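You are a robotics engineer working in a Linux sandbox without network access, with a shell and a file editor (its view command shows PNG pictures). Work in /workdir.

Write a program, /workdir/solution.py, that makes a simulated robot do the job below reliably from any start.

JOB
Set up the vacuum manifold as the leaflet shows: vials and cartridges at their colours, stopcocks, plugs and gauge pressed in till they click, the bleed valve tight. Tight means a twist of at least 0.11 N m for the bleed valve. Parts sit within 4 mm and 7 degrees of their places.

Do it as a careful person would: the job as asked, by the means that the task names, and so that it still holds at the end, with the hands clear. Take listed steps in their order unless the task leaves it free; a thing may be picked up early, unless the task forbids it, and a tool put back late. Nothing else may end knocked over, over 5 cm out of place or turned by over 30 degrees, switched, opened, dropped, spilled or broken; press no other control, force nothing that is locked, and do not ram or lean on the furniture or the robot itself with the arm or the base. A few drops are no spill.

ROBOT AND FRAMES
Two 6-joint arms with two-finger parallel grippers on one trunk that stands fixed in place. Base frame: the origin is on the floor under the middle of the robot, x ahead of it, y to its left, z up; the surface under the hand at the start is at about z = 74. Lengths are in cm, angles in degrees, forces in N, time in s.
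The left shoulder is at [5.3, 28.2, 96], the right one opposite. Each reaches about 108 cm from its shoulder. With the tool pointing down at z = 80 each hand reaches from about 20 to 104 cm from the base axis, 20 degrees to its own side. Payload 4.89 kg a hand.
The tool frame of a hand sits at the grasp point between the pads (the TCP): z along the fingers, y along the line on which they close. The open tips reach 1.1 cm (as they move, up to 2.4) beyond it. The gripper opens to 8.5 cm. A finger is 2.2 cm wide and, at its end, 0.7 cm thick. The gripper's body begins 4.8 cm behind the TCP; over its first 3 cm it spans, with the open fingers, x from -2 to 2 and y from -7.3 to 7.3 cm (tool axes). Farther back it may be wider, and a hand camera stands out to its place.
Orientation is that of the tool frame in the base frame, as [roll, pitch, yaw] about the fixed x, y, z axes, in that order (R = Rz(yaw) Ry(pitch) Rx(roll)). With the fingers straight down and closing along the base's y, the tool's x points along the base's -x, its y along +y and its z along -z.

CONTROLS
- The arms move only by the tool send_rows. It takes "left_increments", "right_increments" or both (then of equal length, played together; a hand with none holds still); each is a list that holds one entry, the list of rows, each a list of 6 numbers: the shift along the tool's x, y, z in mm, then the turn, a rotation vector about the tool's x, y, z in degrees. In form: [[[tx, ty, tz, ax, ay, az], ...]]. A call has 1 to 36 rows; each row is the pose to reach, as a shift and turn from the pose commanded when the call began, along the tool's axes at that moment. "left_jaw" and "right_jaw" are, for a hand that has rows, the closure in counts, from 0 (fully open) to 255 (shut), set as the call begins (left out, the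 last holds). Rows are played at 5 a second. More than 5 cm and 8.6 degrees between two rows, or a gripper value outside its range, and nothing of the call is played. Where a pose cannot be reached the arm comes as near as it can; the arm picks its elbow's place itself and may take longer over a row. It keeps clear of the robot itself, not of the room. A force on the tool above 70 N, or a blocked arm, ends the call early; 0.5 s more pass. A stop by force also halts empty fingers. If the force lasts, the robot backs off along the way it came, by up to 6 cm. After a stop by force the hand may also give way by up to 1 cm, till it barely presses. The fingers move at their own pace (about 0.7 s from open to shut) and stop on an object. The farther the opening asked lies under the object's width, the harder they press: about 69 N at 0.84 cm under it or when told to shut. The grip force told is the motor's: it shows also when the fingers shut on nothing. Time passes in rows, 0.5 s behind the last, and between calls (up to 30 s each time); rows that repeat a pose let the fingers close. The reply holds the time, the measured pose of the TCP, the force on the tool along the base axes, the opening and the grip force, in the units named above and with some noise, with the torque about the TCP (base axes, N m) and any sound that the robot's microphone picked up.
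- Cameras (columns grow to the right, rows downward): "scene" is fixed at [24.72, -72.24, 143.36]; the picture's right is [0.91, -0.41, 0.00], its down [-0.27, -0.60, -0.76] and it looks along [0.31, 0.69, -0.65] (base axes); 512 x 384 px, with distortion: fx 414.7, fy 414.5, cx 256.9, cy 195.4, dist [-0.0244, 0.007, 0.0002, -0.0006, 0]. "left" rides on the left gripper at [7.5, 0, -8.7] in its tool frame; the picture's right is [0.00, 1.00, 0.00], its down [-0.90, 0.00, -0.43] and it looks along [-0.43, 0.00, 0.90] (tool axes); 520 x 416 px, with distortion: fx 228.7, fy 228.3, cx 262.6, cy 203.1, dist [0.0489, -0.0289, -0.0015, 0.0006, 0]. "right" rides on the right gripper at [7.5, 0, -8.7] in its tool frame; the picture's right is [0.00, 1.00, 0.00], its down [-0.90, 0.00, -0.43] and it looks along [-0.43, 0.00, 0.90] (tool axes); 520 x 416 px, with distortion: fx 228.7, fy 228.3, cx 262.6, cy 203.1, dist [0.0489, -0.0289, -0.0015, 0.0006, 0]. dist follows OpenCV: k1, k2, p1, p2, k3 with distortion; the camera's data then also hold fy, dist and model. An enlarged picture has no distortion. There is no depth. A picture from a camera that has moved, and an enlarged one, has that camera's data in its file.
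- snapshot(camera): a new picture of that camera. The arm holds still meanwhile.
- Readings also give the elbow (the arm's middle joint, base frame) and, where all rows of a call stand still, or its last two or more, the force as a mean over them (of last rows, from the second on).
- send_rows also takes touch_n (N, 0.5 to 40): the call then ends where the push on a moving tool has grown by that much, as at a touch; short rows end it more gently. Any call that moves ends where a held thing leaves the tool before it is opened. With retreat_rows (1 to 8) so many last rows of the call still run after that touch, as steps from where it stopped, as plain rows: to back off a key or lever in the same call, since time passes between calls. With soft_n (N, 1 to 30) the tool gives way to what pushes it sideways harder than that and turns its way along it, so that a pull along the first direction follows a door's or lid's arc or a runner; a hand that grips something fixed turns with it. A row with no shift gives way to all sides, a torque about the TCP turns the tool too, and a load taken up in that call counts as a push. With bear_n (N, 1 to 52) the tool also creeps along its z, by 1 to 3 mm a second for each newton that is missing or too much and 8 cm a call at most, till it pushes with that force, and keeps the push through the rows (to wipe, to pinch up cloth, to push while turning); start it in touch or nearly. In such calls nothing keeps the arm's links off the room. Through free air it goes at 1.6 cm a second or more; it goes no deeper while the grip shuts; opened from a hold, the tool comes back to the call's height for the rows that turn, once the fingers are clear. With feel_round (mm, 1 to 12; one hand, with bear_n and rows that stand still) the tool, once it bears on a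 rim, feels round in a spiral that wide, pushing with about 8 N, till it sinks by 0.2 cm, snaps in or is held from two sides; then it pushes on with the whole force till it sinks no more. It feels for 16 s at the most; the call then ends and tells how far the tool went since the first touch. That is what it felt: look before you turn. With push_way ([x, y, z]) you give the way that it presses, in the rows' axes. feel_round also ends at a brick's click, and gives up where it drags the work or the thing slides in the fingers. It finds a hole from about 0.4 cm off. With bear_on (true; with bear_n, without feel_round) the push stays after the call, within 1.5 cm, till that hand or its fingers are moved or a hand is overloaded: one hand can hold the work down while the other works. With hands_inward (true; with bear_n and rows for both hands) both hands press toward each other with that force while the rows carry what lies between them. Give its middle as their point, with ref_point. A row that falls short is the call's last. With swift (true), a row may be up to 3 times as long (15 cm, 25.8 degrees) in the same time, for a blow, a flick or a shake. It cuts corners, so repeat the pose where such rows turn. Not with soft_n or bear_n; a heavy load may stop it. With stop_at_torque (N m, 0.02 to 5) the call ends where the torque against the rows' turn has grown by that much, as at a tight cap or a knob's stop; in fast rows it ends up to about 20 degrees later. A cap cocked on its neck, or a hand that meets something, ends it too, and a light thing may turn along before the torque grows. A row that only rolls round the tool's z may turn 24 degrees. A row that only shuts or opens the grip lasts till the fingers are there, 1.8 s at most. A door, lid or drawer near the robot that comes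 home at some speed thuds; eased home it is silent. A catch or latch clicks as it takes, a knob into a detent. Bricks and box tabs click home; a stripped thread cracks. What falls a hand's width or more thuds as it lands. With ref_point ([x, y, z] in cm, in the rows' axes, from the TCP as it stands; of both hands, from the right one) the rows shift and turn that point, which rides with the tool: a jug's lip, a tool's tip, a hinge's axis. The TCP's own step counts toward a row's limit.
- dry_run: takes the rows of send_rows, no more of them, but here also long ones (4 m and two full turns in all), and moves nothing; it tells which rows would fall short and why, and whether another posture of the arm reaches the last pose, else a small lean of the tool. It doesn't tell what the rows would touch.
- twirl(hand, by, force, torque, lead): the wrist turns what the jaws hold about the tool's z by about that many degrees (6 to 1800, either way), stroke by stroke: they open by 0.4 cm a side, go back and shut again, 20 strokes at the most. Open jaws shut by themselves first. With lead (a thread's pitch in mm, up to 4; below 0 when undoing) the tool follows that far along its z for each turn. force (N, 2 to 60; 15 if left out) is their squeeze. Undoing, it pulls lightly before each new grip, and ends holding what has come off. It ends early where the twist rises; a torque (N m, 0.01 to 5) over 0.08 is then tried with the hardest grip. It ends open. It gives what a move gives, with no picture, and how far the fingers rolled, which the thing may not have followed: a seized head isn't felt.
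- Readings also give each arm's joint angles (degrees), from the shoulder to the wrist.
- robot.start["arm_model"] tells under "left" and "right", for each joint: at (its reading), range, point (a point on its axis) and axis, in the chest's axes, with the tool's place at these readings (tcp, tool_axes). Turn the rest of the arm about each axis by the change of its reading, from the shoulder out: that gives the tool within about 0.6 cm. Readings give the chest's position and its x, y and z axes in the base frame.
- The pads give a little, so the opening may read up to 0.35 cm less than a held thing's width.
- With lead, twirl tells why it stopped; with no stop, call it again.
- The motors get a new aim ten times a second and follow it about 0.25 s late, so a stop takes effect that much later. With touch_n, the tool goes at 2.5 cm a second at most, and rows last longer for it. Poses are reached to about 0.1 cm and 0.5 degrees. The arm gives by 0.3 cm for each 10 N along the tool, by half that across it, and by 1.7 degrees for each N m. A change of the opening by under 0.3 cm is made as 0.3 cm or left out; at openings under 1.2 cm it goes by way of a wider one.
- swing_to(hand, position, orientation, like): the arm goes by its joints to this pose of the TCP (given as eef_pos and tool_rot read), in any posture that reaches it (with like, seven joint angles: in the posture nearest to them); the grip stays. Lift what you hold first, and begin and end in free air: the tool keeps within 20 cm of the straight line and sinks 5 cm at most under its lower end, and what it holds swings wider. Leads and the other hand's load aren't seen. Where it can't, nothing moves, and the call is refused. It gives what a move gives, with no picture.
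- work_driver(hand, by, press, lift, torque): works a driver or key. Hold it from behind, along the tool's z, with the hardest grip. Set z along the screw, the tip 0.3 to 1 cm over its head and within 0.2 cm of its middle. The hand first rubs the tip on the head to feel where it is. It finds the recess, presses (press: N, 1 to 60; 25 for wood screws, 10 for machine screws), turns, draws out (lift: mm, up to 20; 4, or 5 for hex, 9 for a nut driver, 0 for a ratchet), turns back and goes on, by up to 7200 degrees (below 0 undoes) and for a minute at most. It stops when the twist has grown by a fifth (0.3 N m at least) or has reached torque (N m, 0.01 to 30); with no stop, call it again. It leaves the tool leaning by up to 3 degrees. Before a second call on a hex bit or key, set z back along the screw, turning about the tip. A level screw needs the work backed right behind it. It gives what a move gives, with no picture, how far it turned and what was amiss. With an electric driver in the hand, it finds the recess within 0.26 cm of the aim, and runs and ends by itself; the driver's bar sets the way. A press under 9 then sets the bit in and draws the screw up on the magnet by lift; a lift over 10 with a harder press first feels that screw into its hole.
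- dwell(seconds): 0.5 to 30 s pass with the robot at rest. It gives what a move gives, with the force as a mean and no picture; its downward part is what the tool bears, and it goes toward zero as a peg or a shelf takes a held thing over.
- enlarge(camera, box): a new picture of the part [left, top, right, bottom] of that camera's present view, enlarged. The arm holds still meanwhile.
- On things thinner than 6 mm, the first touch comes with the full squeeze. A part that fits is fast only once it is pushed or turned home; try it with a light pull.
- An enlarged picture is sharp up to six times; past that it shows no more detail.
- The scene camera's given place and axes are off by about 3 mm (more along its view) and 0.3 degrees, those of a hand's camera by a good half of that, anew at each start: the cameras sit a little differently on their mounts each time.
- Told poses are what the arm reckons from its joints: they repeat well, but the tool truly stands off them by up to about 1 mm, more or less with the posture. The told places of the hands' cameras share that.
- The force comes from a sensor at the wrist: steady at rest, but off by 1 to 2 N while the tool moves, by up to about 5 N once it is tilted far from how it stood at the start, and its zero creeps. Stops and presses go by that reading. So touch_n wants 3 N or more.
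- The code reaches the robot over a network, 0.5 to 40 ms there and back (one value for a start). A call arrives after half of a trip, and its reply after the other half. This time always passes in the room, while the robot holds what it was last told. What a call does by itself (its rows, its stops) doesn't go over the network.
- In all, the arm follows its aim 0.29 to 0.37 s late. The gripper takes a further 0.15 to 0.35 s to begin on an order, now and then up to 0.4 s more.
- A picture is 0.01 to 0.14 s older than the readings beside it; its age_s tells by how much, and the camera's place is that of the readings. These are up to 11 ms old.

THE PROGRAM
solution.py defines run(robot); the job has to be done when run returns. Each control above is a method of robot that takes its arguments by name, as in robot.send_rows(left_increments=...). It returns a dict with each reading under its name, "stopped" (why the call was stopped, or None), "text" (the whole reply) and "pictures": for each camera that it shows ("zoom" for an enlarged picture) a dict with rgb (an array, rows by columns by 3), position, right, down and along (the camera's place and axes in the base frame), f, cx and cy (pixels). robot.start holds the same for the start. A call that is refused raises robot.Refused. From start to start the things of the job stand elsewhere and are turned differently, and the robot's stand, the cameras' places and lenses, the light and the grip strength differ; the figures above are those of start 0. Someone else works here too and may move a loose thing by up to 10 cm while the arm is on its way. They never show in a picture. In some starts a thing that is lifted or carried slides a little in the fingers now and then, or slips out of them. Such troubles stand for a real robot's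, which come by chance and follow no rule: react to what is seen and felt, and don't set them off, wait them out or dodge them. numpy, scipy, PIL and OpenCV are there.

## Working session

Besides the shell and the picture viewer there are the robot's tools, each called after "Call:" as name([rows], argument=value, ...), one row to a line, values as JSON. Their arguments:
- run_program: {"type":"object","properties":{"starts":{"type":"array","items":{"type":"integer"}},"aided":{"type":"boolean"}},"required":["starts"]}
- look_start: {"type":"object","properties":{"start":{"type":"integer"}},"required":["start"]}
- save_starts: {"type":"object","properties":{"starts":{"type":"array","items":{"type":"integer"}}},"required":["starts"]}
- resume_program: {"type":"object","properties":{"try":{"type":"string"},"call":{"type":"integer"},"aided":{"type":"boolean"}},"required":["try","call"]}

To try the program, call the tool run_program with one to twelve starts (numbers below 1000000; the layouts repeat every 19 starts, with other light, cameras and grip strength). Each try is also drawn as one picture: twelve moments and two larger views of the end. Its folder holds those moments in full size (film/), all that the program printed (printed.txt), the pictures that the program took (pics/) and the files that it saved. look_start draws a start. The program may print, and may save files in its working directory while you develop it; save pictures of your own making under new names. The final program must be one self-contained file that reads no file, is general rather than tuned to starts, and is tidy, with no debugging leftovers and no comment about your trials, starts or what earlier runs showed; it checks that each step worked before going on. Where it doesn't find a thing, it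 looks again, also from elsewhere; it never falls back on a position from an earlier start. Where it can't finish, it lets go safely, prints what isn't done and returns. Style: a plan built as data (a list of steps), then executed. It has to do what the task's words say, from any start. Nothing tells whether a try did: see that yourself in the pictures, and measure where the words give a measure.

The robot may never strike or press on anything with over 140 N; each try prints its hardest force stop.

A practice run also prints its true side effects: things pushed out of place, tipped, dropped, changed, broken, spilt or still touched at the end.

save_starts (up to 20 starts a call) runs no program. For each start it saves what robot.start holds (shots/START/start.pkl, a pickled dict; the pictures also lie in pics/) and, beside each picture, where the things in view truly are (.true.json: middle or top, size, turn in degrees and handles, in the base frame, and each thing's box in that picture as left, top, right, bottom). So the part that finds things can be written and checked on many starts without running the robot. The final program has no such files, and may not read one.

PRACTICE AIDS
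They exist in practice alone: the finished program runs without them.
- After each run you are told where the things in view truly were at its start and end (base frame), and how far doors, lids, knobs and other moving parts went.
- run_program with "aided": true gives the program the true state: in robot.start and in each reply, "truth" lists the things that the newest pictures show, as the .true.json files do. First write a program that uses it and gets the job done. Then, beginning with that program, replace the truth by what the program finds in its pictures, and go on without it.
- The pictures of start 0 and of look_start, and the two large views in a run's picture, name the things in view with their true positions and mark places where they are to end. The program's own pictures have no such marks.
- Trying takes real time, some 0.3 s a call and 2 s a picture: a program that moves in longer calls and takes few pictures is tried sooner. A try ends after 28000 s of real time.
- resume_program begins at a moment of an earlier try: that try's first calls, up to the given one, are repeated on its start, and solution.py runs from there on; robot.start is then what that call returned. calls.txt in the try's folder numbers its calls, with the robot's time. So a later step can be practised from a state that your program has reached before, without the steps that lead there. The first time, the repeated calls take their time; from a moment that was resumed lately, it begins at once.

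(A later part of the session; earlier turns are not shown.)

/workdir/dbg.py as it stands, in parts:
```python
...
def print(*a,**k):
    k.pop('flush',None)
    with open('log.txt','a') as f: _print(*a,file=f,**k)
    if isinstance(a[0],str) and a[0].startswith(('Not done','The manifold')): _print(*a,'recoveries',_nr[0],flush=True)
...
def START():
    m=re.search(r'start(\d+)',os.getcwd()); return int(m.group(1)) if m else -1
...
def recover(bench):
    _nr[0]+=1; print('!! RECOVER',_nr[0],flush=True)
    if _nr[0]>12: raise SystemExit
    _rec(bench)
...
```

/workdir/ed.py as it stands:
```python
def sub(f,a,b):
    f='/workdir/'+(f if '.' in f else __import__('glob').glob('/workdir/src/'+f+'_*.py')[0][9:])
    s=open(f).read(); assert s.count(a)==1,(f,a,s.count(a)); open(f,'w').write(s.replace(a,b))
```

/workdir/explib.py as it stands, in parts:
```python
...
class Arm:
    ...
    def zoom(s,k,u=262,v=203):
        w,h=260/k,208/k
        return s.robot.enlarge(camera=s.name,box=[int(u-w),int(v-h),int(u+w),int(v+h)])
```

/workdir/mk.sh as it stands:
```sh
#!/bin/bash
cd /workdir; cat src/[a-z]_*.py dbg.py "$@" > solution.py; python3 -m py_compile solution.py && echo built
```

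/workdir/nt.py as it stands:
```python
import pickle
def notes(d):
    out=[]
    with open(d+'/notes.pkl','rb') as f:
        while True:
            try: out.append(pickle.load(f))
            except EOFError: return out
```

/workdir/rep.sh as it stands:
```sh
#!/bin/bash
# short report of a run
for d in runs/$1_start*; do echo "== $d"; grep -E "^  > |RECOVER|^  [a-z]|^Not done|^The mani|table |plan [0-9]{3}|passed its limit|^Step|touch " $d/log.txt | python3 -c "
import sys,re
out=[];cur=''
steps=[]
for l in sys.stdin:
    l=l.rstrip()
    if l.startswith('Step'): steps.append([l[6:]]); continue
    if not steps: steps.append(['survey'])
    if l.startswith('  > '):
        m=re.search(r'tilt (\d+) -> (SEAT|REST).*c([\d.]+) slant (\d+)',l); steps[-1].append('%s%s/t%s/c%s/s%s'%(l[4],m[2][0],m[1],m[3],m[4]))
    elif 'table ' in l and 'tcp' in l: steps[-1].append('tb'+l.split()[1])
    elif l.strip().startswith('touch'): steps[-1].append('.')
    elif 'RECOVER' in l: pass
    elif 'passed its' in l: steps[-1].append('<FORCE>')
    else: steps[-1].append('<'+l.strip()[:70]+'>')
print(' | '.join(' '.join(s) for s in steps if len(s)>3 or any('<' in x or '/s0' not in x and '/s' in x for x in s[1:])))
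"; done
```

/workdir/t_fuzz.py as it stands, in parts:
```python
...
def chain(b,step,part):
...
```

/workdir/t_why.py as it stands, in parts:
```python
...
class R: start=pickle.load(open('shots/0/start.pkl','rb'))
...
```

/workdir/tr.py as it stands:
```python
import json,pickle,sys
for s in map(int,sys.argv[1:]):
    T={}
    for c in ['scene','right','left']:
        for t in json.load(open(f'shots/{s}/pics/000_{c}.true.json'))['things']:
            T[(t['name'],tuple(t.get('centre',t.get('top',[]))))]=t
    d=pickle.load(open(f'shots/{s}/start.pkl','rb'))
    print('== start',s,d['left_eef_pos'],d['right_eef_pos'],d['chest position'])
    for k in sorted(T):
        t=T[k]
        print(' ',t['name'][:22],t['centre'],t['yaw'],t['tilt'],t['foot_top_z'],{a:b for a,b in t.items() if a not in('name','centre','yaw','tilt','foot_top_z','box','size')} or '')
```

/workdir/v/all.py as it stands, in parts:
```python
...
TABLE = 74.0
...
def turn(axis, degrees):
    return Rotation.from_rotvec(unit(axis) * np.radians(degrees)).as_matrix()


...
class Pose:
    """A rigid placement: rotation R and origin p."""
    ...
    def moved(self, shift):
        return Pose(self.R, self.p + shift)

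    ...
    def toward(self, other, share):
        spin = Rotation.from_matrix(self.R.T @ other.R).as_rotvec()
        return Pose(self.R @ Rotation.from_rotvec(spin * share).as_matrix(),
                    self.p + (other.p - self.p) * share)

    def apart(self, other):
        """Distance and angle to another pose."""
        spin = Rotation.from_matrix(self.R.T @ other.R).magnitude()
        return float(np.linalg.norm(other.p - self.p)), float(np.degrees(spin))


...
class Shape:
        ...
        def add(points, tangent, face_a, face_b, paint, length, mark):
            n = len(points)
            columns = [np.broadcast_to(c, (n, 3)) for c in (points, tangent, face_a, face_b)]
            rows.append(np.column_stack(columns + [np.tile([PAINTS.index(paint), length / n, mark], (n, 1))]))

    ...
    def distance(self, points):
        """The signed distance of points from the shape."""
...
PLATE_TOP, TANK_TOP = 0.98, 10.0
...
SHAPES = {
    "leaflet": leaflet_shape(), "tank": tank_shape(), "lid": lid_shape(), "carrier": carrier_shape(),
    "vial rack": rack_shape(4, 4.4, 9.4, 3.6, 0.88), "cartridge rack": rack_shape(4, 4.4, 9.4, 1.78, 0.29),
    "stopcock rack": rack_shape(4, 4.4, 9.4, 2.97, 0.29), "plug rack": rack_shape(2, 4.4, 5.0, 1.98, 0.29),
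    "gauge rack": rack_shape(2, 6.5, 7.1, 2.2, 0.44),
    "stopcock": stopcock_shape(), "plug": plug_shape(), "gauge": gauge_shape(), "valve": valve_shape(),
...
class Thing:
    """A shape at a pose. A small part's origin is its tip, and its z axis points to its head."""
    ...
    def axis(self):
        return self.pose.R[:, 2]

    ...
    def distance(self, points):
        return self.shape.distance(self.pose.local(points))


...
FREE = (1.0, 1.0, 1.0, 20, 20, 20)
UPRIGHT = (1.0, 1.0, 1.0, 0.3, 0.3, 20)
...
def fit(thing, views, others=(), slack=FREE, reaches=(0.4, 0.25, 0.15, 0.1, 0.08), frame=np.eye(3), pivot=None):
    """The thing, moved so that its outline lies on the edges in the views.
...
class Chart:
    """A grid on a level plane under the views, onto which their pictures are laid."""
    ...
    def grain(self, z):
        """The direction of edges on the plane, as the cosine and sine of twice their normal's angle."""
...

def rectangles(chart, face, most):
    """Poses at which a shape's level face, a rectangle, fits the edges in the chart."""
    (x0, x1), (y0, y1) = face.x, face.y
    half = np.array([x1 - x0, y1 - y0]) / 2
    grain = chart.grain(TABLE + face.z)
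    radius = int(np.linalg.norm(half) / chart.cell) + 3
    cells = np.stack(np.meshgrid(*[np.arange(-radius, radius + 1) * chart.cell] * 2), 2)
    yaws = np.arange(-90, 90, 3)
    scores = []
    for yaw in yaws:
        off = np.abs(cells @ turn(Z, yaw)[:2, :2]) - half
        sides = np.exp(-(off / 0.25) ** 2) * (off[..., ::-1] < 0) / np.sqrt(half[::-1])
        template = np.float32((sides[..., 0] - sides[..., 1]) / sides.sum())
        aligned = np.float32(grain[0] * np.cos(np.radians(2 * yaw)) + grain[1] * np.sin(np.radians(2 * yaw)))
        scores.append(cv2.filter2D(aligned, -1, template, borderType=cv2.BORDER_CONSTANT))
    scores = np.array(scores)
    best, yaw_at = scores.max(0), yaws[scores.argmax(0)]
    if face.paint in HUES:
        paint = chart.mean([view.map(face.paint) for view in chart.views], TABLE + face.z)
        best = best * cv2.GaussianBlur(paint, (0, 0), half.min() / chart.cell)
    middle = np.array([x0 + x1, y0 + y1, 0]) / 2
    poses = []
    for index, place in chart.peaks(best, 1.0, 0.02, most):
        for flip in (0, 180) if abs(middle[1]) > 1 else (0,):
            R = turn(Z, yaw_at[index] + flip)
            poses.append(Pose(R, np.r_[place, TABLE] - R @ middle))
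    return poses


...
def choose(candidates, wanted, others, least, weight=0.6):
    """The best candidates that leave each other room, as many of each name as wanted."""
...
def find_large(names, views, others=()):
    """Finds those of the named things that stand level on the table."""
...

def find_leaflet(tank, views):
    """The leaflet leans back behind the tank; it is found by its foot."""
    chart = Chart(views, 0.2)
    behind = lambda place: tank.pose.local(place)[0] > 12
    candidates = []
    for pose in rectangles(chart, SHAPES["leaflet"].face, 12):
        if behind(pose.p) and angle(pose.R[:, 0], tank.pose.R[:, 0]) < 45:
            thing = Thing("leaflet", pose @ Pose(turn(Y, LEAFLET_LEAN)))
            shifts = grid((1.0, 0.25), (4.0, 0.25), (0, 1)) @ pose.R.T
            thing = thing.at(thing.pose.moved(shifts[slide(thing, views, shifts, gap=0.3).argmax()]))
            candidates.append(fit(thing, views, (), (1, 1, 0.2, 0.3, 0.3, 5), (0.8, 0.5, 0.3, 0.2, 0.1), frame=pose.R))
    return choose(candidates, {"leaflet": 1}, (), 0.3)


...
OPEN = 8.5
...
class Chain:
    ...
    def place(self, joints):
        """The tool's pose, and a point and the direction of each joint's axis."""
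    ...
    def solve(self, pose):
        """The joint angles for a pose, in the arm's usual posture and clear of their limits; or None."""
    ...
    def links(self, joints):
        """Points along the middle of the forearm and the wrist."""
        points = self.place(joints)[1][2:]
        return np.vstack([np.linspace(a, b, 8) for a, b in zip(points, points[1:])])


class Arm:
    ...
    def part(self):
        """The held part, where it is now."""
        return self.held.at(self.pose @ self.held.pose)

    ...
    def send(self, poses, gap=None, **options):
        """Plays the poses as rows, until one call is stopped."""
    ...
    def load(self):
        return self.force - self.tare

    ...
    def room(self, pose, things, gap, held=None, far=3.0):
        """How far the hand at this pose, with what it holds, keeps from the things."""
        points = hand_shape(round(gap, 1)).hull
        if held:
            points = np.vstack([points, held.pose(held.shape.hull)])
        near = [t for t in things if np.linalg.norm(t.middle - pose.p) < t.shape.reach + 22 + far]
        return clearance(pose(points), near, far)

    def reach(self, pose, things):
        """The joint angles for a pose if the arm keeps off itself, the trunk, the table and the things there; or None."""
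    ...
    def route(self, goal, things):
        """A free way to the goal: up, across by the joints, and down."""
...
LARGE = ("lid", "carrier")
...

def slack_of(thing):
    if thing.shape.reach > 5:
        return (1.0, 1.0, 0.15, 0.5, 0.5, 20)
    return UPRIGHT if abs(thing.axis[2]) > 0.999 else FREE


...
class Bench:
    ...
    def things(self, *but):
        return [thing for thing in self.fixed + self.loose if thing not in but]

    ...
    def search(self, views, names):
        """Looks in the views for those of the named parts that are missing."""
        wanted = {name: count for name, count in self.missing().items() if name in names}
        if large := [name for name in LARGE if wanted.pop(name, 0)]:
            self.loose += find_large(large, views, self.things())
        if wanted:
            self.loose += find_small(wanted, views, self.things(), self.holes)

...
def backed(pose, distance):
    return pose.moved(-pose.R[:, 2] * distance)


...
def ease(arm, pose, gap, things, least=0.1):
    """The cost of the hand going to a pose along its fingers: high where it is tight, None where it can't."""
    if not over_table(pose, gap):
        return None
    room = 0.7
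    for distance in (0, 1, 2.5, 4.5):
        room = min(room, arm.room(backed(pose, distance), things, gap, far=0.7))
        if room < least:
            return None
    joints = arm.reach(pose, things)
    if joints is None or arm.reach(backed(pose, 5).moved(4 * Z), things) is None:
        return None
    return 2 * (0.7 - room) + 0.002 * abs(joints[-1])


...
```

```bash
cd /workdir; for s in 9 8 7; do echo "=== $s"; grep -B9 -A3 RECOVER runs/018_start$s/log.txt | cut -c1-240; done; cut -d' ' -f2- v/fuzz1.txt | awk -F'|' '{print NF}' | sort | uniq -c
```

```text
=== 9
    grip tcp [ 34.44 -34.07  76.47] L [-0.5  0.1  1.7] gap 0.47/54
 [32] hold plug m0.80 tip shift [-0.04  0.   -0.  ] turn [0.  0.2 0. ] err [-0.   -0.01 -0.04] tilt 90/89
   t765 r [ 43.47 -16.58  76.45] F [ 0.1 -0.5  0.9] gap 0.47/54N | stopped in row 15 (right hand): TOUCH
    touch 0.04 tip [ 43.16 -16.87  74.73] L [ 0.5  0.3 -0.2] gap 0.47/54
    press 1 tip [ 43.16 -16.87  74.73] L [-2.  -0.8  7.7] gap 0.47/53
    relax tip [ 43.13 -16.92  74.73] L [-0.3 -0.2  2.8] gap 0.47/53
  > right plug [ 41.93 -18.09  74.7 ] tilt 90 -> SEAT c0.8 slant 90 handtilt 0>90 ex1
 [33] last plug m0.02 tip shift [0.01 0.04 0.01] turn [-0. -0.  0.] 
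  the plug is no longer where it was
!! RECOVER 1
  > right plug [ 34.   -28.98  74.7 ] tilt 89 -> SEAT c0.8 slant 90 handtilt 1>90 ex1
 [34] last plug m0.90 tip shift [-0.01  0.01 -0.  ] turn [-0.1 -0.   0.2] err [0.01 0.03 0.01] tilt 89/90
   t865 r [ 33.12 -28.37  76.41] F [ 0.1 -0.5  0.2] gap 2.69/0N | stopped in row 5 (right hand): TOUCH
--
 [36] aim lid m0.78 tip shift [-0.04 -0.04 -0.01] turn [ 0.1 -0.   0. ] err [-0.02 -0.04  0.08] tilt 0/0
   t882 r [ 56.8  -13.03  88.07] F [-0.6  1.2 -5.5] gap 1.36/57N | stopped in row 16 (right hand): TOUCH
    touch 0.82 tip [ 55.24 -12.13  85.36] L [0.1 0.1 1.5] gap 1.36/57
    press 8 tip [ 55.25 -12.14  84.95] L [ 1.8  0.3 21.3] gap 1.36/57
   t900 r [ 56.84 -13.06  87.14] F [-2.7  2.2 16.1] gap 1.36/56N | heard: snap
    press 5 tip [ 55.24 -12.14  84.45] L [-2.   1.1 23.1] gap 1.36/56
    relax tip [ 55.25 -12.15  84.41] L [-0.8 -0.1  1.2] gap 1.36/56
   t909 r [ 58.03 -13.77  87.13] F [-1.3  1.9 -6.3] gap 2.30/0N | the right wrist leant on something, up to 24 N / stopped in row 4 (right hand): the arm was blocked; the commanded pose is now the measured one
  the right arm was stopped short (stopped in row 4 (right hand): the arm was blocked; the commanded pose is now the measured one)
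!! RECOVER 2
   t910 r [ 58.83 -14.22  87.16] F [-1.4  1.2 -6.5] gap 2.30/0N | the right wrist leant on something, up to 21 N / stopped in row 4 (right hand): the arm was blocked; the commanded pose is now the measured one
Step: left plug
  > right plug [ 46.08 -14.11  74.71] tilt 88 -> SEAT c1.0 slant 54 handtilt 34>54 ex1
=== 8
    press 1 tip [70.33 -3.99 83.39] L [-0.8  0.2 16.8] gap 1.29/64
    relax tip [70.22 -4.01 83.39] L [-0.2  0.2  0.1] gap 1.29/64
 [42] confirm stopcock m0.60 tip shift [ 0.15 -0.03  0.16] turn [-0.1 -0.3  0.3] err [ 0.02 -0.07 -0.16] tilt 0/1 yaw -180/-180
     off [-0.15 -0.03 -0.16] tilt 0.4 yaw 0.3
Step: stopcock at green
  > right stopcock [ 65.89 -42.    77.13] tilt 0 -> SEAT c0.3 slant 0 handtilt 0>1 ex1
 [43] last stopcock m0.79 tip shift [0.05 0.07 0.02] turn [-0.6  0.   0.7] err [ 0.05 -0.14 -0.08] tilt 1/3 yaw 64/67
    grip tcp [ 65.75 -42.26  81.31] L [-0.3  0.4  0.4] gap 0.00/52
  the fingers missed the stopcock
!! RECOVER 1
  > right stopcock [ 66.1  -48.05  74.52] tilt 90 -> SEAT c1.5 slant 42 handtilt 48>42 ex1
 [44] last stopcock m0.91 tip shift [ 0.13 -0.05  0.06] turn [ 0.1 -0.  -0.1] err [-0.03  0.09 -0.02] tilt 90/90 yaw -7/-97
   t979 r [ 65.78 -50.51  76.38] F [0.  0.7 0.2] gap 3.20/0N | stopped in row 6 (right hand): TOUCH
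=== 7
   t1313 r [ 78.69 -18.05  76.71] F [-0.7 -1.3  2.3] gap 4.64/46N | stopped in row 15 (right hand): TOUCH
    touch 0.04 tip [ 77.99 -15.67  74.68] L [-0.3  0.1  1.1] gap 4.64/46
    press 2 tip [ 78.   -15.66  74.68] L [-0.6 -1.6  8.1] gap 4.67/46
    relax tip [ 78.   -15.67  74.68] L [-0.2 -0.1  2.8] gap 4.67/46
   plan 24s
  > right stopcock [ 78.48 -18.03  74.68] tilt 91 -> SEAT c2.7 slant 54 handtilt 37>54 ex1
 [63] last stopcock m0.90 tip shift [-0.01  0.07 -0.  ] turn [-0.2 -0.1  0.4] err [ 0.04 -0.05  0.08] tilt 91/90 yaw 0/-90
    grip tcp [ 78.56 -20.18  76.99] L [ 0.2 -0.2  0.9] gap 1.94/47
  the stopcock has turned in the fingers
!! RECOVER 1
 [64] slid? stopcock m0.39 tip shift [-0.49 -0.13  0.46] turn [  5.5 -21.4   2.4] err [-0.07 -0.06  0.71] tilt 70/91 yaw -6/-84
 [65] hold stopcock m0.33 tip shift [ 0.09 -0.    0.06] turn [-0.  0. -0.] err [-0.02 -0.06  0.54] tilt 91/91 yaw 0/-84
   t1390 r [ 78.59 -20.19  77.75] F [ 0.5 -1.5  2.9] gap 1.22/47N | stopped in row 20 (right hand): TOUCH
     20 1
     55 2
     14 3
      1 4
```

```bash
cd /workdir; cat > t_x.py <<'E'
from t_a25 import *
N=notes('runs/018_start9'); n=[x for x in N if x['n']==36][0]
A=[Thing(a,Pose(r,p)) for a,r,p in n['things']]
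for t in A:
    if t.shape.reach>5 or t.kind in('gauge','valve'): print(t.name,t.middle)
import pickle
class R9: start=pickle.load(open('shots/9/start.pkl','rb'))
arm=Arm(R9,'right')
for p in ([56.84,-13.06,87.14],[58.03,-13.77,87.13],[58.83,-14.22,87.16]):
    pose=Pose(n['tool'][0],p); j=arm.chain.solve(pose); L=arm.chain.links(j)
    print(j,'z',pose.R[:,2],'x',pose.R[:,0]); print(arm.chain.place(j)[1][2:].round(1).tolist())
    print([(t.name,round(t.distance(L).min(),1)) for t in A if t.distance(L).min()<14], [(t.name,round(arm.room(pose,[t],2.3,far=6),1)) for t in A if arm.room(pose,[t],2.3,far=6)<6])
E
OMP_NUM_THREADS=1 python3 t_x.py; grep -n -E "^ *[0-9]+.* (90[5-9]|91[0-2])\.[0-9]" runs/018_start9/calls.txt | head; ls runs/018_start9/film | head -20
```

```text
tank [55.3  -5.52 79.  ]
leaflet [88.02 -9.67 86.33]
cartridge rack [61.86 24.96 74.85]
gauge rack [ 68.55 -36.93  75.07]
stopcock rack [ 51.78 -36.02  75.49]
vial rack [50.04 26.67 75.82]
plug rack [ 41.04 -32.81  75.01]
valve [ 52.53 -19.22  79.64]
gauge [ 58.15 -19.2   79.96]
carrier [55.29 -2.57 79.31]
lid [55.29 -2.49 85.52]
[ 2.77 62.9  54.74 27.71 57.42 -0.36] z [-0.87  0.5  -0.  ] x [-0.   -0.01  1.  ]
[[43.8, -39.5, 115.4], [78.4, -37.8, 97.2], [77.8, -25.1, 97.2], [69.2, -20.1, 87.2]]
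[('tank', np.float64(12.0)), ('leaflet', np.float64(11.4)), ('gauge', np.float64(10.4)), ('lid', np.float64(11.4))] [('tank', np.float64(1.7)), ('valve', np.float64(4.9)), ('gauge', np.float64(2.6)), ('blue vial', np.float64(3.1)), ('green vial', np.float64(4.8)), ('lid', np.float64(0.6))]
[ 2.17 64.44 51.54 26.05 58.01 -0.36] z [-0.87  0.5  -0.  ] x [-0.   -0.01  1.  ]
[[44.3, -39.8, 114.3], [79.5, -38.5, 97.2], [79.0, -25.8, 97.2], [70.4, -20.8, 87.1]]
[('tank', np.float64(13.4)), ('leaflet', np.float64(10.4)), ('gauge', np.float64(11.5)), ('lid', np.float64(12.8))] [('tank', np.float64(1.9)), ('valve', np.float64(5.6)), ('gauge', np.float64(3.0)), ('blue vial', np.float64(3.5)), ('green vial', np.float64(5.6)), ('lid', np.float64(0.8))]
[ 1.8  65.52 49.24 24.83 58.38 -0.36] z [-0.87  0.5  -0.  ] x [-0.   -0.01  1.  ]
[[44.6, -40.1, 113.6], [80.2, -38.9, 97.2], [79.8, -26.3, 97.2], [71.2, -21.3, 87.2]]
[('leaflet', np.float64(9.8)), ('gauge', np.float64(12.3)), ('lid', np.float64(13.7))] [('tank', np.float64(2.0)), ('leaflet', np.float64(6.0)), ('gauge', np.float64(3.0)), ('blue vial', np.float64(4.0)), ('lid', np.float64(1.0))]
410:410 906.1 s send_rows
411:411 907.9 s send_rows
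412:412 909.2 s send_rows
413:413 910.5 s send_rows
00_0s.png
01_39s.png
02_65s.png
03_146s.png
04_335s.png
05_465s.png
06_577s.png
07_805s.png
08_990s.png
09_1359s.png
10_1596s.png
11_1852s.png
```

```bash
cd /workdir; python3 - <<'E'
from ed import sub
sub('d','''        points = self.place(joints)[1][2:]
        return np.vstack([np.linspace(a, b, 8) for a, b in zip(points, points[1:])])
''','''        _, (*_, elbow, first, second, flange), axes = self.place(joints)
        points = elbow, first, second, second + axes[4] * (axes[4] @ (flange - second)), flange
        return np.vstack([np.linspace(a, b, 8) for a, b in zip(points, points[1:])])
''')
sub('f','''    if joints is None or arm.reach(backed(pose, 5).moved(4 * Z), things) is None:
''','''    if joints is None or any(arm.reach(backed(pose, 5).moved(lift * Z), things) is None for lift in (0, 4)):
''')
sub('c','''def rectangles(chart, face, most):
    """Poses at which a shape's level face, a rectangle, fits the edges in the chart."""''','''def rectangles(chart, face, most, floor=TABLE):
    """Poses on a floor at which a shape's level face, a rectangle, fits the edges in the chart."""''')
sub('c','grain = chart.grain(TABLE + face.z)','grain = chart.grain(floor + face.z)')
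sub('c','for view in chart.views], TABLE + face.z)','for view in chart.views], floor + face.z)')
sub('c','poses.append(Pose(R, np.r_[place, TABLE] - R @ middle))','poses.append(Pose(R, np.r_[place, floor] - R @ middle))')
sub('c','''def find_leaflet(tank, views):''','''def find_fallen(name, views, others):
    """Finds a large part that may rest aslant, or on top of other things."""
    chart, candidates = Chart(views, 0.2), []
    for rise in (0.6, 2, 4, 6.5, TANK_TOP - 0.4):
        for pose in rectangles(chart, SHAPES[name].face, 3, TABLE + rise):
            for tilt, spin in ((0, 0), (15, 0), (-15, 0), (0, 10), (0, -10)):
                start = Thing(name, pose @ Pose(turn(Y, tilt) @ turn(X, spin)))
                candidates.append(fit(start, views, others, (2, 2, 2, 20, 20, 20), (1.2, 0.8, 0.5, 0.3, 0.2, 0.1)))
    return choose([t for t in candidates if t.pose(t.shape.hull)[:, 2].min() > TABLE - 0.4], {name: 1}, (), 0.35)


def find_leaflet(tank, views):''')
sub('e','''def slack_of(thing):
    if thing.shape.reach > 5:
        return (1.0, 1.0, 0.15, 0.5, 0.5, 20)
    return UPRIGHT if abs(thing.axis[2]) > 0.999 else FREE
''','''def slack_of(thing):
    if abs(thing.axis[2]) < 0.999 and thing.name != "leaflet":
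        return FREE
    return (1.0, 1.0, 0.15, 0.5, 0.5, 20) if thing.shape.reach > 5 else UPRIGHT
''')
sub('e','''        if large := [name for name in LARGE if wanted.pop(name, 0)]:
            self.loose += find_large(large, views, self.things())
''','''        for name in [name for name in LARGE if wanted.pop(name, 0)]:
            found = find_large([name], views, self.things())
            if self.area is not None and all(thing.match < 0.7 for thing in found):
                found += find_fallen(name, views, self.things())
            self.loose += sorted(found, key=lambda thing: thing.score)[-1:]
''')
E
cat >> dbg.py <<'E'

DROPS={}; _dropped=set(); _rng=np.random.default_rng(START()+1000); _take=take; _travel=Arm.travel; _armed=[None]
def take(bench,pick):
    _take(bench,pick); key=(pick.part.name,bench.wanted[pick.part.name]); p=DROPS.get(START(),0)
    if isinstance(p,dict): p=p.get(pick.part.kind,p.get('*',0))
    _armed[0]=_rng.uniform(4,24) if key not in _dropped and _rng.random()<p else None
    _dropped.add(key)
def travel(self,goal,things,**o):
    d,_armed[0]=_armed[0],None
    if d is None or not self.held: return _travel(self,goal,things,**o)
    poses=[self.pose]
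    for pose in self.route(goal,things):
        a,b=poses[-1].apart(pose); n=max(1,int(np.ceil(max(a/3.5,b/7)))); poses+=[poses[-1].toward(pose,(k+1)/n) for k in range(n)]
    way=np.cumsum([a.apart(b)[0] for a,b in zip(poses,poses[1:])]); k=min(int(np.searchsorted(way,d)),max(len(poses)-5,1)); k=max(k,1)
    self.send(poses[1:k+1]); print('  DROP',self.held.name,self.part.middle)
    self.send(poses[k+1:k+4] or [self.pose]*3,min(self.gap+1.2,OPEN)); self.send([self.pose]*2)
Arm.travel=travel
E
sed -i 's/if _nr\[0\]>12: raise SystemExit/if _nr[0]>(30 if START() in DROPS else 12): raise SystemExit/' dbg.py
cat > v/cfg.py <<'E'
DROPS.update({10:{'lid':1,'carrier':1,'*':.45},11:{'lid':1,'carrier':1,'*':.45},15:{'lid':1,'carrier':1,'*':.45},16:{'lid':1,'carrier':1,'*':.45}})
E
sed -i 's/"^  > |RECOVER|/"^  > |DROP|RECOVER|/' rep.sh; ./mk.sh v/cfg.py; (OMP_NUM_THREADS=1 timeout 280 python3 t_plan.py 9 0 > v/p1.txt 2>&1 &  OMP_NUM_THREADS=1 timeout 280 python3 t_plan.py 15 5 > v/p2.txt 2>&1; wait); cat v/p1.txt v/p2.txt | cut -c1-1000
```

```text
built
9 55s r plug(91) c1.4 sl90 1>90 ex1 2s | r plug(91) REST(90) c1.5 sl91 0>1 ex1 6s | r plug(90) c1.6 sl66 24>66 ex1 6s | r stopcock(84) c1.5 sl54 30>54 ex1 3s | r stopcock(98) REST(90) c2.3 sl98 0>8 ex1 6s | r stopcock(104) REST(90) c1.2 sl110 6>20 ex2 4s
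0 72s r valve(0) c0.1 sl0 0>0 ex1 2s | r gauge(0) c0.2 sl0 0>0 ex1 2s | l carrier(0) c0.1 sl0 0>0 ex1 0s | l blue vial(0) c0.1 sl0 0>0 ex1 1s | l green vial(0) c0.8 sl0 0>0 ex1 1s | l yellow vial(0) c0.5 sl0 0>0 ex1 1s | l red vial(0) c0.7 sl0 0>0 ex1 1s | r lid(0) c0.0 sl0 0>0 ex1 0s | r plug(92) c1.1 sl90 2>90 ex1 9s | r plug(93) REST(90) c1.3 sl93 0>3 ex1 12s | r plug(90) c1.1 sl54 36>54 ex1 6s | r stopcock(91) c1.0 sl42 49>42 ex1 6s | r stopcock(90) c1.4 sl54 36>54 ex1 3s | r stopcock(91) REST(90) c1.7 sl91 25>10 ex1 5s | r stopcock(90) c0.9 sl54 36>54 ex1 4s | r stopcock(91) REST(90) c1.5 sl110 19>20 ex1 8s | r stopcock(90) c1.5 sl42 48>42 ex1 2s | l blue cartridge(0) c0.1 sl0 0>0 ex1 2s | l green cartridge(88) REST(90) c1.8 sl88 0>2 ex1 1s | r green cartridge(90) c0.5 sl42 48>42 ex1 1s | l yellow cartridge(0) c0.1 sl0 0>0 ex1 2s | l red cartridge(0) c0.1 sl0 0>0 ex1 3s
15 76s r plug(92) REST(90) c1.2 sl66 26>24 ex1 17s | r stopcock(91) REST(90) c2.2 sl110 19>20 ex1 5s | r stopcock(90) c1.5 sl66 24>66 ex1 3s | r stopcock(89) REST(90) c1.0 sl130 41>40 ex1 16s | r stopcock(90) REST(90) c2.3 sl90 0>0 ex1 2s | r stopcock(90) c1.4 sl66 24>66 ex1 2s
5 42s r plug(93) c1.6 sl42 51>42 ex1 0s | r plug(86) REST(90) c1.6 sl61 25>29 ex1 3s | r stopcock(90) REST(90) c1.2 sl90 0>0 ex1 2s | r stopcock(93) REST(90) c1.9 sl80 15>12 ex2 3s | r stopcock(90) REST(90) c1.3 sl90 0>0 ex1 3s | r stopcock(79) REST(90) c1.7 sl79 0>11 ex1 2s | r stopcock(90) c1.6 sl42 48>42 ex1 2s
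```

Call:
run_program(starts=[10,11,15,16], aided=true)

```text
start 10: the program ran to its end; ended at 843 s after 618 calls; force stops 0; side effects: none; picture: runs/019_start10/film.png
truly, at the start (base frame, cm): vial carrier middle [40.6, 29.8, 78.3], turned -91.0 degrees; manifold lid middle [42.1, -5.9, 76.2], turned 80.0 degrees; red-banded vial middle [50.7, 25.8, 78.2], turned -94.0 degrees; red-banded cartridge middle [61.9, 28.3, 78.5], turned -90.0 degrees; yellow-banded vial middle [51.3, 34.6, 78.2], turned -94.0 degrees; yellow-banded cartridge middle [67.4, 3.8, 77.7], turned -145.0 degrees; green-banded vial middle [50.4, 21.5, 78.2], turned -94.0 degrees; green-banded cartridge middle [68.8, 20.5, 77.7], turned -32.0 degrees; blue-banded vial middle [51.0, 30.2, 78.2], turned -94.0 degrees; blue-banded cartridge middle [65.5, 12.8, 77.7], turned 31.0 degrees; luer stopcock middle [53.9, -23.9, 74.6], turned -114.0 degrees; luer stopcock middle [54.9, -36.3, 74.8], turned -32.0 degrees; luer stopcock middle [51.5, -38.2, 77.2], turned -90.0 degrees; luer stopcock middle [58.8, -46.3, 74.6], turned -153.0 degrees; blanking plug middle [42.4, -40.6, 74.7], turned 112.0 degrees; blanking plug middle [35.3, -39.6, 74.7], turned 96.0 degrees
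truly, at the end (base frame, cm): vial carrier middle [40.6, 29.8, 78.3], turned -91.0 degrees; manifold lid middle [42.1, -5.9, 76.2], turned 80.0 degrees; red-banded vial middle [50.7, 25.8, 78.2], turned -94.0 degrees; red-banded cartridge middle [61.9, 28.3, 78.5], turned -90.0 degrees; yellow-banded vial middle [51.3, 34.6, 78.2], turned -94.0 degrees; yellow-banded cartridge middle [67.4, 3.8, 77.7], turned -145.0 degrees; green-banded vial middle [50.4, 21.5, 78.2], turned -94.0 degrees; green-banded cartridge middle [68.8, 20.5, 77.7], turned -32.0 degrees; blue-banded vial middle [51.0, 30.2, 78.2], turned -94.0 degrees; blue-banded cartridge middle [65.5, 12.8, 77.7], turned 31.0 degrees; luer stopcock middle [53.9, -23.9, 74.6], turned -114.0 degrees; luer stopcock middle [54.9, -36.3, 74.8], turned -32.0 degrees; luer stopcock middle [51.5, -38.2, 77.2], turned -90.0 degrees; luer stopcock middle [58.8, -46.3, 74.6], turned -153.0 degrees; blanking plug middle [42.4, -40.6, 74.7], turned 112.0 degrees; blanking plug middle [35.3, -39.6, 74.7], turned 96.0 degrees
Not done: bleed valve, gauge, carrier, blue vial, green vial, yellow vial, red vial, lid, right plug, left plug, stopcock at blue, stopcock at green, stopcock at yellow, stopcock at red, blue cartridge, green cartridge, yellow cartridge, red cartridge recoveries 6

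start 11: the program ran to its end; ended at 2264 s after 943 calls; force stops 0; side effects: none; picture: runs/019_start11/film.png
truly, at the start (base frame, cm): vial carrier middle [48.3, 25.9, 78.3], turned 91.0 degrees; manifold lid middle [52.8, -1.7, 76.2], turned -88.0 degrees; red-banded vial middle [57.7, 27.0, 78.2], turned -104.0 degrees; red-banded cartridge middle [70.0, 31.3, 78.5], turned -95.0 degrees; yellow-banded vial middle [59.8, 35.5, 78.2], turned -104.0 degrees; yellow-banded cartridge middle [77.2, 0.8, 77.7], turned 93.0 degrees; green-banded vial middle [56.6, 22.7, 78.2], turned -104.0 degrees; green-banded cartridge middle [77.0, 35.7, 77.7], turned 41.0 degrees; blue-banded vial middle [58.8, 31.2, 78.2], turned -104.0 degrees; blue-banded cartridge middle [70.6, 15.0, 77.7], turned -27.0 degrees; luer stopcock middle [61.5, -29.4, 77.2], turned -90.0 degrees; luer stopcock middle [61.5, -33.8, 77.2], turned -90.0 degrees; luer stopcock middle [53.9, -41.7, 74.6], turned 174.0 degrees; luer stopcock middle [71.8, -53.9, 74.6], turned -18.0 degrees; blanking plug middle [52.6, -20.6, 74.7], turned 36.0 degrees; blanking plug middle [46.9, -39.7, 74.7], turned -179.0 degrees
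truly, at the end (base frame, cm): vial carrier middle [52.6, 17.9, 77.2], turned 114.0 degrees; manifold lid middle [52.8, -1.7, 76.2], turned -88.0 degrees; red-banded vial middle [57.7, 27.0, 78.2], turned -104.0 degrees; red-banded cartridge middle [70.0, 31.3, 78.5], turned -95.0 degrees; yellow-banded vial middle [59.8, 35.5, 78.2], turned -104.0 degrees; yellow-banded cartridge middle [77.2, 0.8, 77.7], turned 93.0 degrees; green-banded vial middle [56.9, 22.8, 78.3], turned -114.0 degrees; green-banded cartridge middle [77.0, 35.7, 77.7], turned 41.0 degrees; blue-banded vial middle [58.8, 31.2, 78.2], turned -104.0 degrees; blue-banded cartridge middle [70.6, 15.0, 77.7], turned -27.0 degrees; luer stopcock middle [61.5, -29.4, 77.2], turned -90.0 degrees; luer stopcock middle [61.5, -33.8, 77.2], turned -90.0 degrees; luer stopcock middle [53.9, -41.7, 74.6], turned 174.0 degrees; luer stopcock middle [71.8, -53.9, 74.6], turned -18.0 degrees; blanking plug middle [52.6, -20.6, 74.7], turned 36.0 degrees; blanking plug middle [46.9, -39.7, 74.7], turned -179.0 degrees
Not done: carrier, blue vial, green vial, yellow vial, red vial, lid, right plug, left plug, stopcock at blue, stopcock at green, stopcock at yellow, stopcock at red, blue cartridge, green cartridge, yellow cartridge, red cartridge recoveries 9

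start 15: the program ran to its end; ended at 793 s after 604 calls; force stops 0; side effects: none; picture: runs/019_start15/film.png
truly, at the start (base frame, cm): vial carrier middle [39.6, 18.7, 78.3], turned -84.0 degrees; manifold lid middle [40.8, -8.9, 76.2], turned -83.0 degrees; red-banded vial middle [49.1, 17.6, 78.2], turned -97.0 degrees; red-banded cartridge middle [69.8, 19.9, 77.7], turned -48.0 degrees; yellow-banded vial middle [50.3, 26.3, 78.2], turned -97.0 degrees; yellow-banded cartridge middle [63.8, 3.6, 77.7], turned -102.0 degrees; green-banded vial middle [48.6, 13.2, 78.2], turned -97.0 degrees; green-banded cartridge middle [65.4, 28.5, 77.7], turned -98.0 degrees; blue-banded vial middle [49.7, 22.0, 78.2], turned -97.0 degrees; blue-banded cartridge middle [59.2, 19.4, 78.5], turned -87.0 degrees; luer stopcock middle [54.1, -29.2, 74.6], turned 45.0 degrees; luer stopcock middle [51.5, -38.8, 77.2], turned -90.0 degrees; luer stopcock middle [56.1, -43.3, 74.6], turned 146.0 degrees; luer stopcock middle [42.0, -56.0, 74.6], turned -86.0 degrees; blanking plug middle [44.3, -27.7, 74.7], turned 176.0 degrees; blanking plug middle [37.3, -28.4, 74.7], turned 29.0 degrees
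truly, at the end (base frame, cm): vial carrier middle [39.6, 18.7, 78.3], turned -84.0 degrees; manifold lid middle [40.8, -8.9, 76.2], turned -83.0 degrees; red-banded vial middle [49.1, 17.6, 78.2], turned -97.0 degrees; red-banded cartridge middle [69.8, 19.9, 77.7], turned -48.0 degrees; yellow-banded vial middle [50.3, 26.3, 78.2], turned -97.0 degrees; yellow-banded cartridge middle [63.8, 3.6, 77.7], turned -102.0 degrees; green-banded vial middle [48.6, 13.2, 78.2], turned -97.0 degrees; green-banded cartridge middle [65.4, 28.5, 77.7], turned -98.0 degrees; blue-banded vial middle [49.7, 22.0, 78.2], turned -97.0 degrees; blue-banded cartridge middle [59.2, 19.4, 78.5], turned -87.0 degrees; luer stopcock middle [54.1, -29.2, 74.6], turned 45.0 degrees; luer stopcock middle [51.5, -38.8, 77.2], turned -90.0 degrees; luer stopcock middle [56.1, -43.3, 74.6], turned 146.0 degrees; luer stopcock middle [42.0, -56.0, 74.6], turned -86.0 degrees; blanking plug middle [44.3, -27.7, 74.7], turned 176.0 degrees; blanking plug middle [37.3, -28.4, 74.7], turned 29.0 degrees
Not done: bleed valve, gauge, carrier, blue vial, green vial, yellow vial, red vial, lid, right plug, left plug, stopcock at blue, stopcock at green, stopcock at yellow, stopcock at red, blue cartridge, green cartridge, yellow cartridge, red cartridge recoveries 6

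start 16: the program ran to its end; ended at 1090 s after 406 calls; force stops 0; side effects: none; picture: runs/019_start16/film.png
truly, at the start (base frame, cm): vial carrier middle [38.5, 28.8, 78.3], turned -95.0 degrees; manifold lid middle [42.7, -1.7, 76.3], turned -67.0 degrees; red-banded vial middle [48.6, 21.6, 78.2], turned -90.0 degrees; red-banded cartridge middle [56.2, 26.0, 77.7], turned 33.0 degrees; yellow-banded vial middle [48.6, 30.4, 78.2], turned -90.0 degrees; yellow-banded cartridge middle [63.7, 12.4, 77.7], turned 77.0 degrees; green-banded vial middle [48.6, 17.2, 78.2], turned -90.0 degrees; green-banded cartridge middle [63.1, 45.6, 77.7], turned -30.0 degrees; blue-banded vial middle [48.6, 26.0, 78.2], turned -90.0 degrees; blue-banded cartridge middle [75.2, 16.3, 77.7], turned 128.0 degrees; luer stopcock middle [49.1, -18.2, 74.6], turned 180.0 degrees; luer stopcock middle [46.2, -24.4, 74.6], turned 104.0 degrees; luer stopcock middle [55.4, -37.8, 74.6], turned 132.0 degrees; luer stopcock middle [42.7, -41.8, 74.6], turned 53.0 degrees; blanking plug middle [38.6, -21.6, 74.7], turned 91.0 degrees; blanking plug middle [35.5, -36.1, 74.7], turned -79.0 degrees
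truly, at the end (base frame, cm): vial carrier middle [55.3, -2.6, 79.3], turned -90.0 degrees; manifold lid middle [42.7, -1.7, 76.3], turned -67.0 degrees; red-banded vial middle [48.6, 21.6, 78.2], turned -102.0 degrees; red-banded cartridge middle [56.2, 26.0, 77.7], turned 33.0 degrees; yellow-banded vial middle [48.9, 30.4, 78.3], turned -84.0 degrees; yellow-banded cartridge middle [63.7, 12.4, 77.7], turned 77.0 degrees; green-banded vial middle [48.8, 17.4, 78.3], turned -78.0 degrees; green-banded cartridge middle [63.1, 45.6, 77.7], turned -30.0 degrees; blue-banded vial middle [55.3, -8.9, 79.2], turned -60.0 degrees; blue-banded cartridge middle [75.2, 16.3, 77.7], turned 128.0 degrees; luer stopcock middle [49.1, -18.2, 74.6], turned 180.0 degrees; luer stopcock middle [46.2, -24.4, 74.6], turned 104.0 degrees; luer stopcock middle [55.4, -37.8, 74.6], turned 132.0 degrees; luer stopcock middle [42.7, -41.8, 74.6], turned 53.0 degrees; blanking plug middle [38.6, -21.6, 74.7], turned 91.0 degrees; blanking plug middle [35.5, -36.1, 74.7], turned -79.0 degrees
Not done: green vial, yellow vial, red vial, lid, right plug, left plug, stopcock at blue, stopcock at green, stopcock at yellow, stopcock at red, blue cartridge, green cartridge, yellow cartridge, red cartridge recoveries 9
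```

```bash
cd /workdir; ./rep.sh 019 | cut -c1-1500; head -32 runs/019_start10/log.txt | cut -c1-150; head -30 runs/019_start15/log.txt | grep -E "valve|gauge|tank|Step"; python3 tr.py 10 15 | grep -iE "start|valve|gauge"
```

```text
== runs/019_start10
bleed valve rS/t0/c0.1/s0 <DROP valve [ 56.37 -20.2   86.65]> <the valve slipped out of the fingers> <no valve is found> <no valve is found> <no valve is found> <no valve is found> <no valve is found> <Not done: bleed valve, gauge, carrier, blue vial, green vial, yellow v>
== runs/019_start11
bleed valve rS/t0/c0.1/s0 <DROP valve [ 64.84 -21.79  82.41]> <the valve slipped out of the fingers> rR/t167/c1.6/s150 . rS/t58/c0.3/s30 <the valve slipped out of the fingers> rR/t180/c1.6/s150 tb-0.22 . rS/t59/c0.4/s42 . | gauge rS/t0/c0.1/s0 <DROP gauge [ 71.23 -34.84  82.3 ]> <the gauge slipped out of the fingers> rS/t56/c0.2/s42 . | carrier lS/t0/c0.1/s0 <DROP carrier [52.   23.04 90.44]> <the carrier slipped out of the fingers> <no carrier is found> <no carrier is found> <no carrier is found> <no carrier is found> <no carrier is found> <Not done: carrier, blue vial, green vial, yellow vial, red vial, lid, >
== runs/019_start15
bleed valve rS/t0/c0.1/s0 <DROP valve [ 55.11 -24.94  86.73]> <the valve slipped out of the fingers> <no valve is found> <no valve is found> <no valve is found> <no valve is found> <no valve is found> <Not done: bleed valve, gauge, carrier, blue vial, green vial, yellow v>
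== runs/019_start16
bleed valve rS/t0/c0.8/s0 <DROP valve [ 57.51 -24.34  82.17]> <the valve slipped out of the fingers> rR/t59/c2.6/s67 . rS/t88/c0.5/s42 tb-0.34 . | gauge rS/t0/c0.1/s0 <DROP gauge [ 60.68 -23.05  83.05]> <the gauge slipped out of the fingers> rR/t180/c1.2/s150 tb-0.37 . rS/t56/c0.3/s30 . | carrier lS/t0/c0.1/s0 <DROP carrier [43.23 25.05 91.29]> <the carrier slipped out of the fingers> lS/t4/c0.1/s0 . | green vial <there is no way to take the green vial> <there is no way to take the green vial> <there is no way to take the green vial> <there is no way to take the green vial> <there is no way to take the green vial> <there is no way to take the green vial> <Not done: green vial, yellow vial, red vial, lid, right plug, left plu>
/workdir/runs/019_start10 {'blue': -6.4, 'green': -3.2, 'yellow': 3.2, 'red': 6.4}
   tank [55.33 -5.6  78.99] tilt 0 m0.83
   leaflet [84.41 -8.41 86.35] tilt 30 m0.89
   gauge rack [ 62.83 -34.06  75.11] tilt 0 m0.92
   cartridge rack [61.87 26.01 74.87] tilt 0 m0.82
   stopcock rack [ 51.82 -36.09  75.52] tilt 0 m0.88
   vial rack [50.88 27.98 75.79] tilt 0 m0.69
   plug rack [ 41.34 -32.07  75.07] tilt 0 m0.87
   lid [42.17 -6.   76.14] tilt 0 m0.87
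   carrier [40.61 29.77 78.29] tilt 0 m0.79
   stopcock [ 51.52 -38.28  77.31] tilt 0 m0.74
   green vial [50.43 21.4  78.19] tilt 0 m0.54
   red cartridge [61.85 28.21 78.49] tilt 0 m0.63
   yellow vial [51.32 34.57 78.16] tilt 0 m0.53
   blue vial [51.01 30.17 78.18] tilt 0 m0.55
   red vial [50.72 25.79 78.23] tilt 0 m0.55
   valve [ 62.54 -22.46  75.53] tilt 0 m0.98
   stopcock [ 58.8  -46.36  74.69] tilt 89 m0.86
   stopcock [ 54.97 -36.39  74.84] tilt 93 m0.85
   stopcock [ 53.91 -23.93  74.64] tilt 91 m0.88
   plug [ 42.45 -40.69  74.78] tilt 89 m0.83
   plug [ 35.29 -39.74  74.78] tilt 92 m0.84
   yellow cartridge [67.42  3.72 77.71] tilt 0 m0.80
   green cartridge [68.8 20.4 77.6] tilt 0 m0.78
   blue cartridge [65.52 12.74 77.64] tilt 0 m0.80
   gauge [ 75.62 -34.26  76.33] tilt 0 m0.66
Step: bleed valve
  > right valve [ 62.51 -22.44  75.6 ] tilt 0 -> SEAT c0.1 slant 0 handtilt 0>0 ex1
 [1] last valve m0.96 tip shift [-0.    0.02 -0.01] turn [ 0.  0. -0.] 
    grip tcp [ 62.52 -22.39  78.4 ] L [-0.5  0.1  0.2] gap 2.55/63
  DROP valve [ 56.37 -20.2   86.65]
  the valve slipped out of the fingers
   tank [ 55.33 -10.6   78.9 ] tilt 0 m0.84
   gauge rack [ 62.81 -39.09  75.05] tilt 0 m0.92
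   valve [ 62.7  -27.7   75.44] tilt 0 m0.99
   gauge [ 69.82 -34.42  76.2 ] tilt 0 m0.67
Step: bleed valve
  > right valve [ 62.7  -27.65  75.49] tilt 0 -> SEAT c0.1 slant 0 handtilt 0>0 ex1
 [1] last valve m0.97 tip shift [-0.    0.04 -0.01] turn [-0.  0.  0.] 
== start 10 [62.9, 26.5, 112.77] [57.85, -25.44, 111.69] [-0.0, -0.0, 96.01]
== start 15 [58.23, 17.0, 111.12] [66.08, -38.57, 107.98] [-0.01, -0.0, 96.0]
```

```bash
cd /workdir; python3 - <<'E'
import glob,cv2,numpy as np
ims=[]
for s,ks in ((10,(35,36,37,38)),(15,(35,36,37,38))):
    F=sorted(glob.glob(f'runs/019_start{s}/pics/*zoom.png')); print(len(F))
    ims+=[cv2.resize(cv2.imread(F[k]),None,fx=.75,fy=.75,interpolation=cv2.INTER_AREA) for k in ks]
for s in (10,15,11,16):
    F=sorted(glob.glob(f'runs/019_start{s}/film/*.png')); im=cv2.imread(F[-1]); print(im.shape); ims.append(cv2.resize(im,(390,312),interpolation=cv2.INTER_AREA))
cv2.imwrite('v/a.png',np.vstack([np.hstack(ims[i:i+4]) for i in (0,4,8)]))
E
```

```text
270
270
(400, 640, 3)
(400, 640, 3)
(400, 640, 3)
(400, 640, 3)
```

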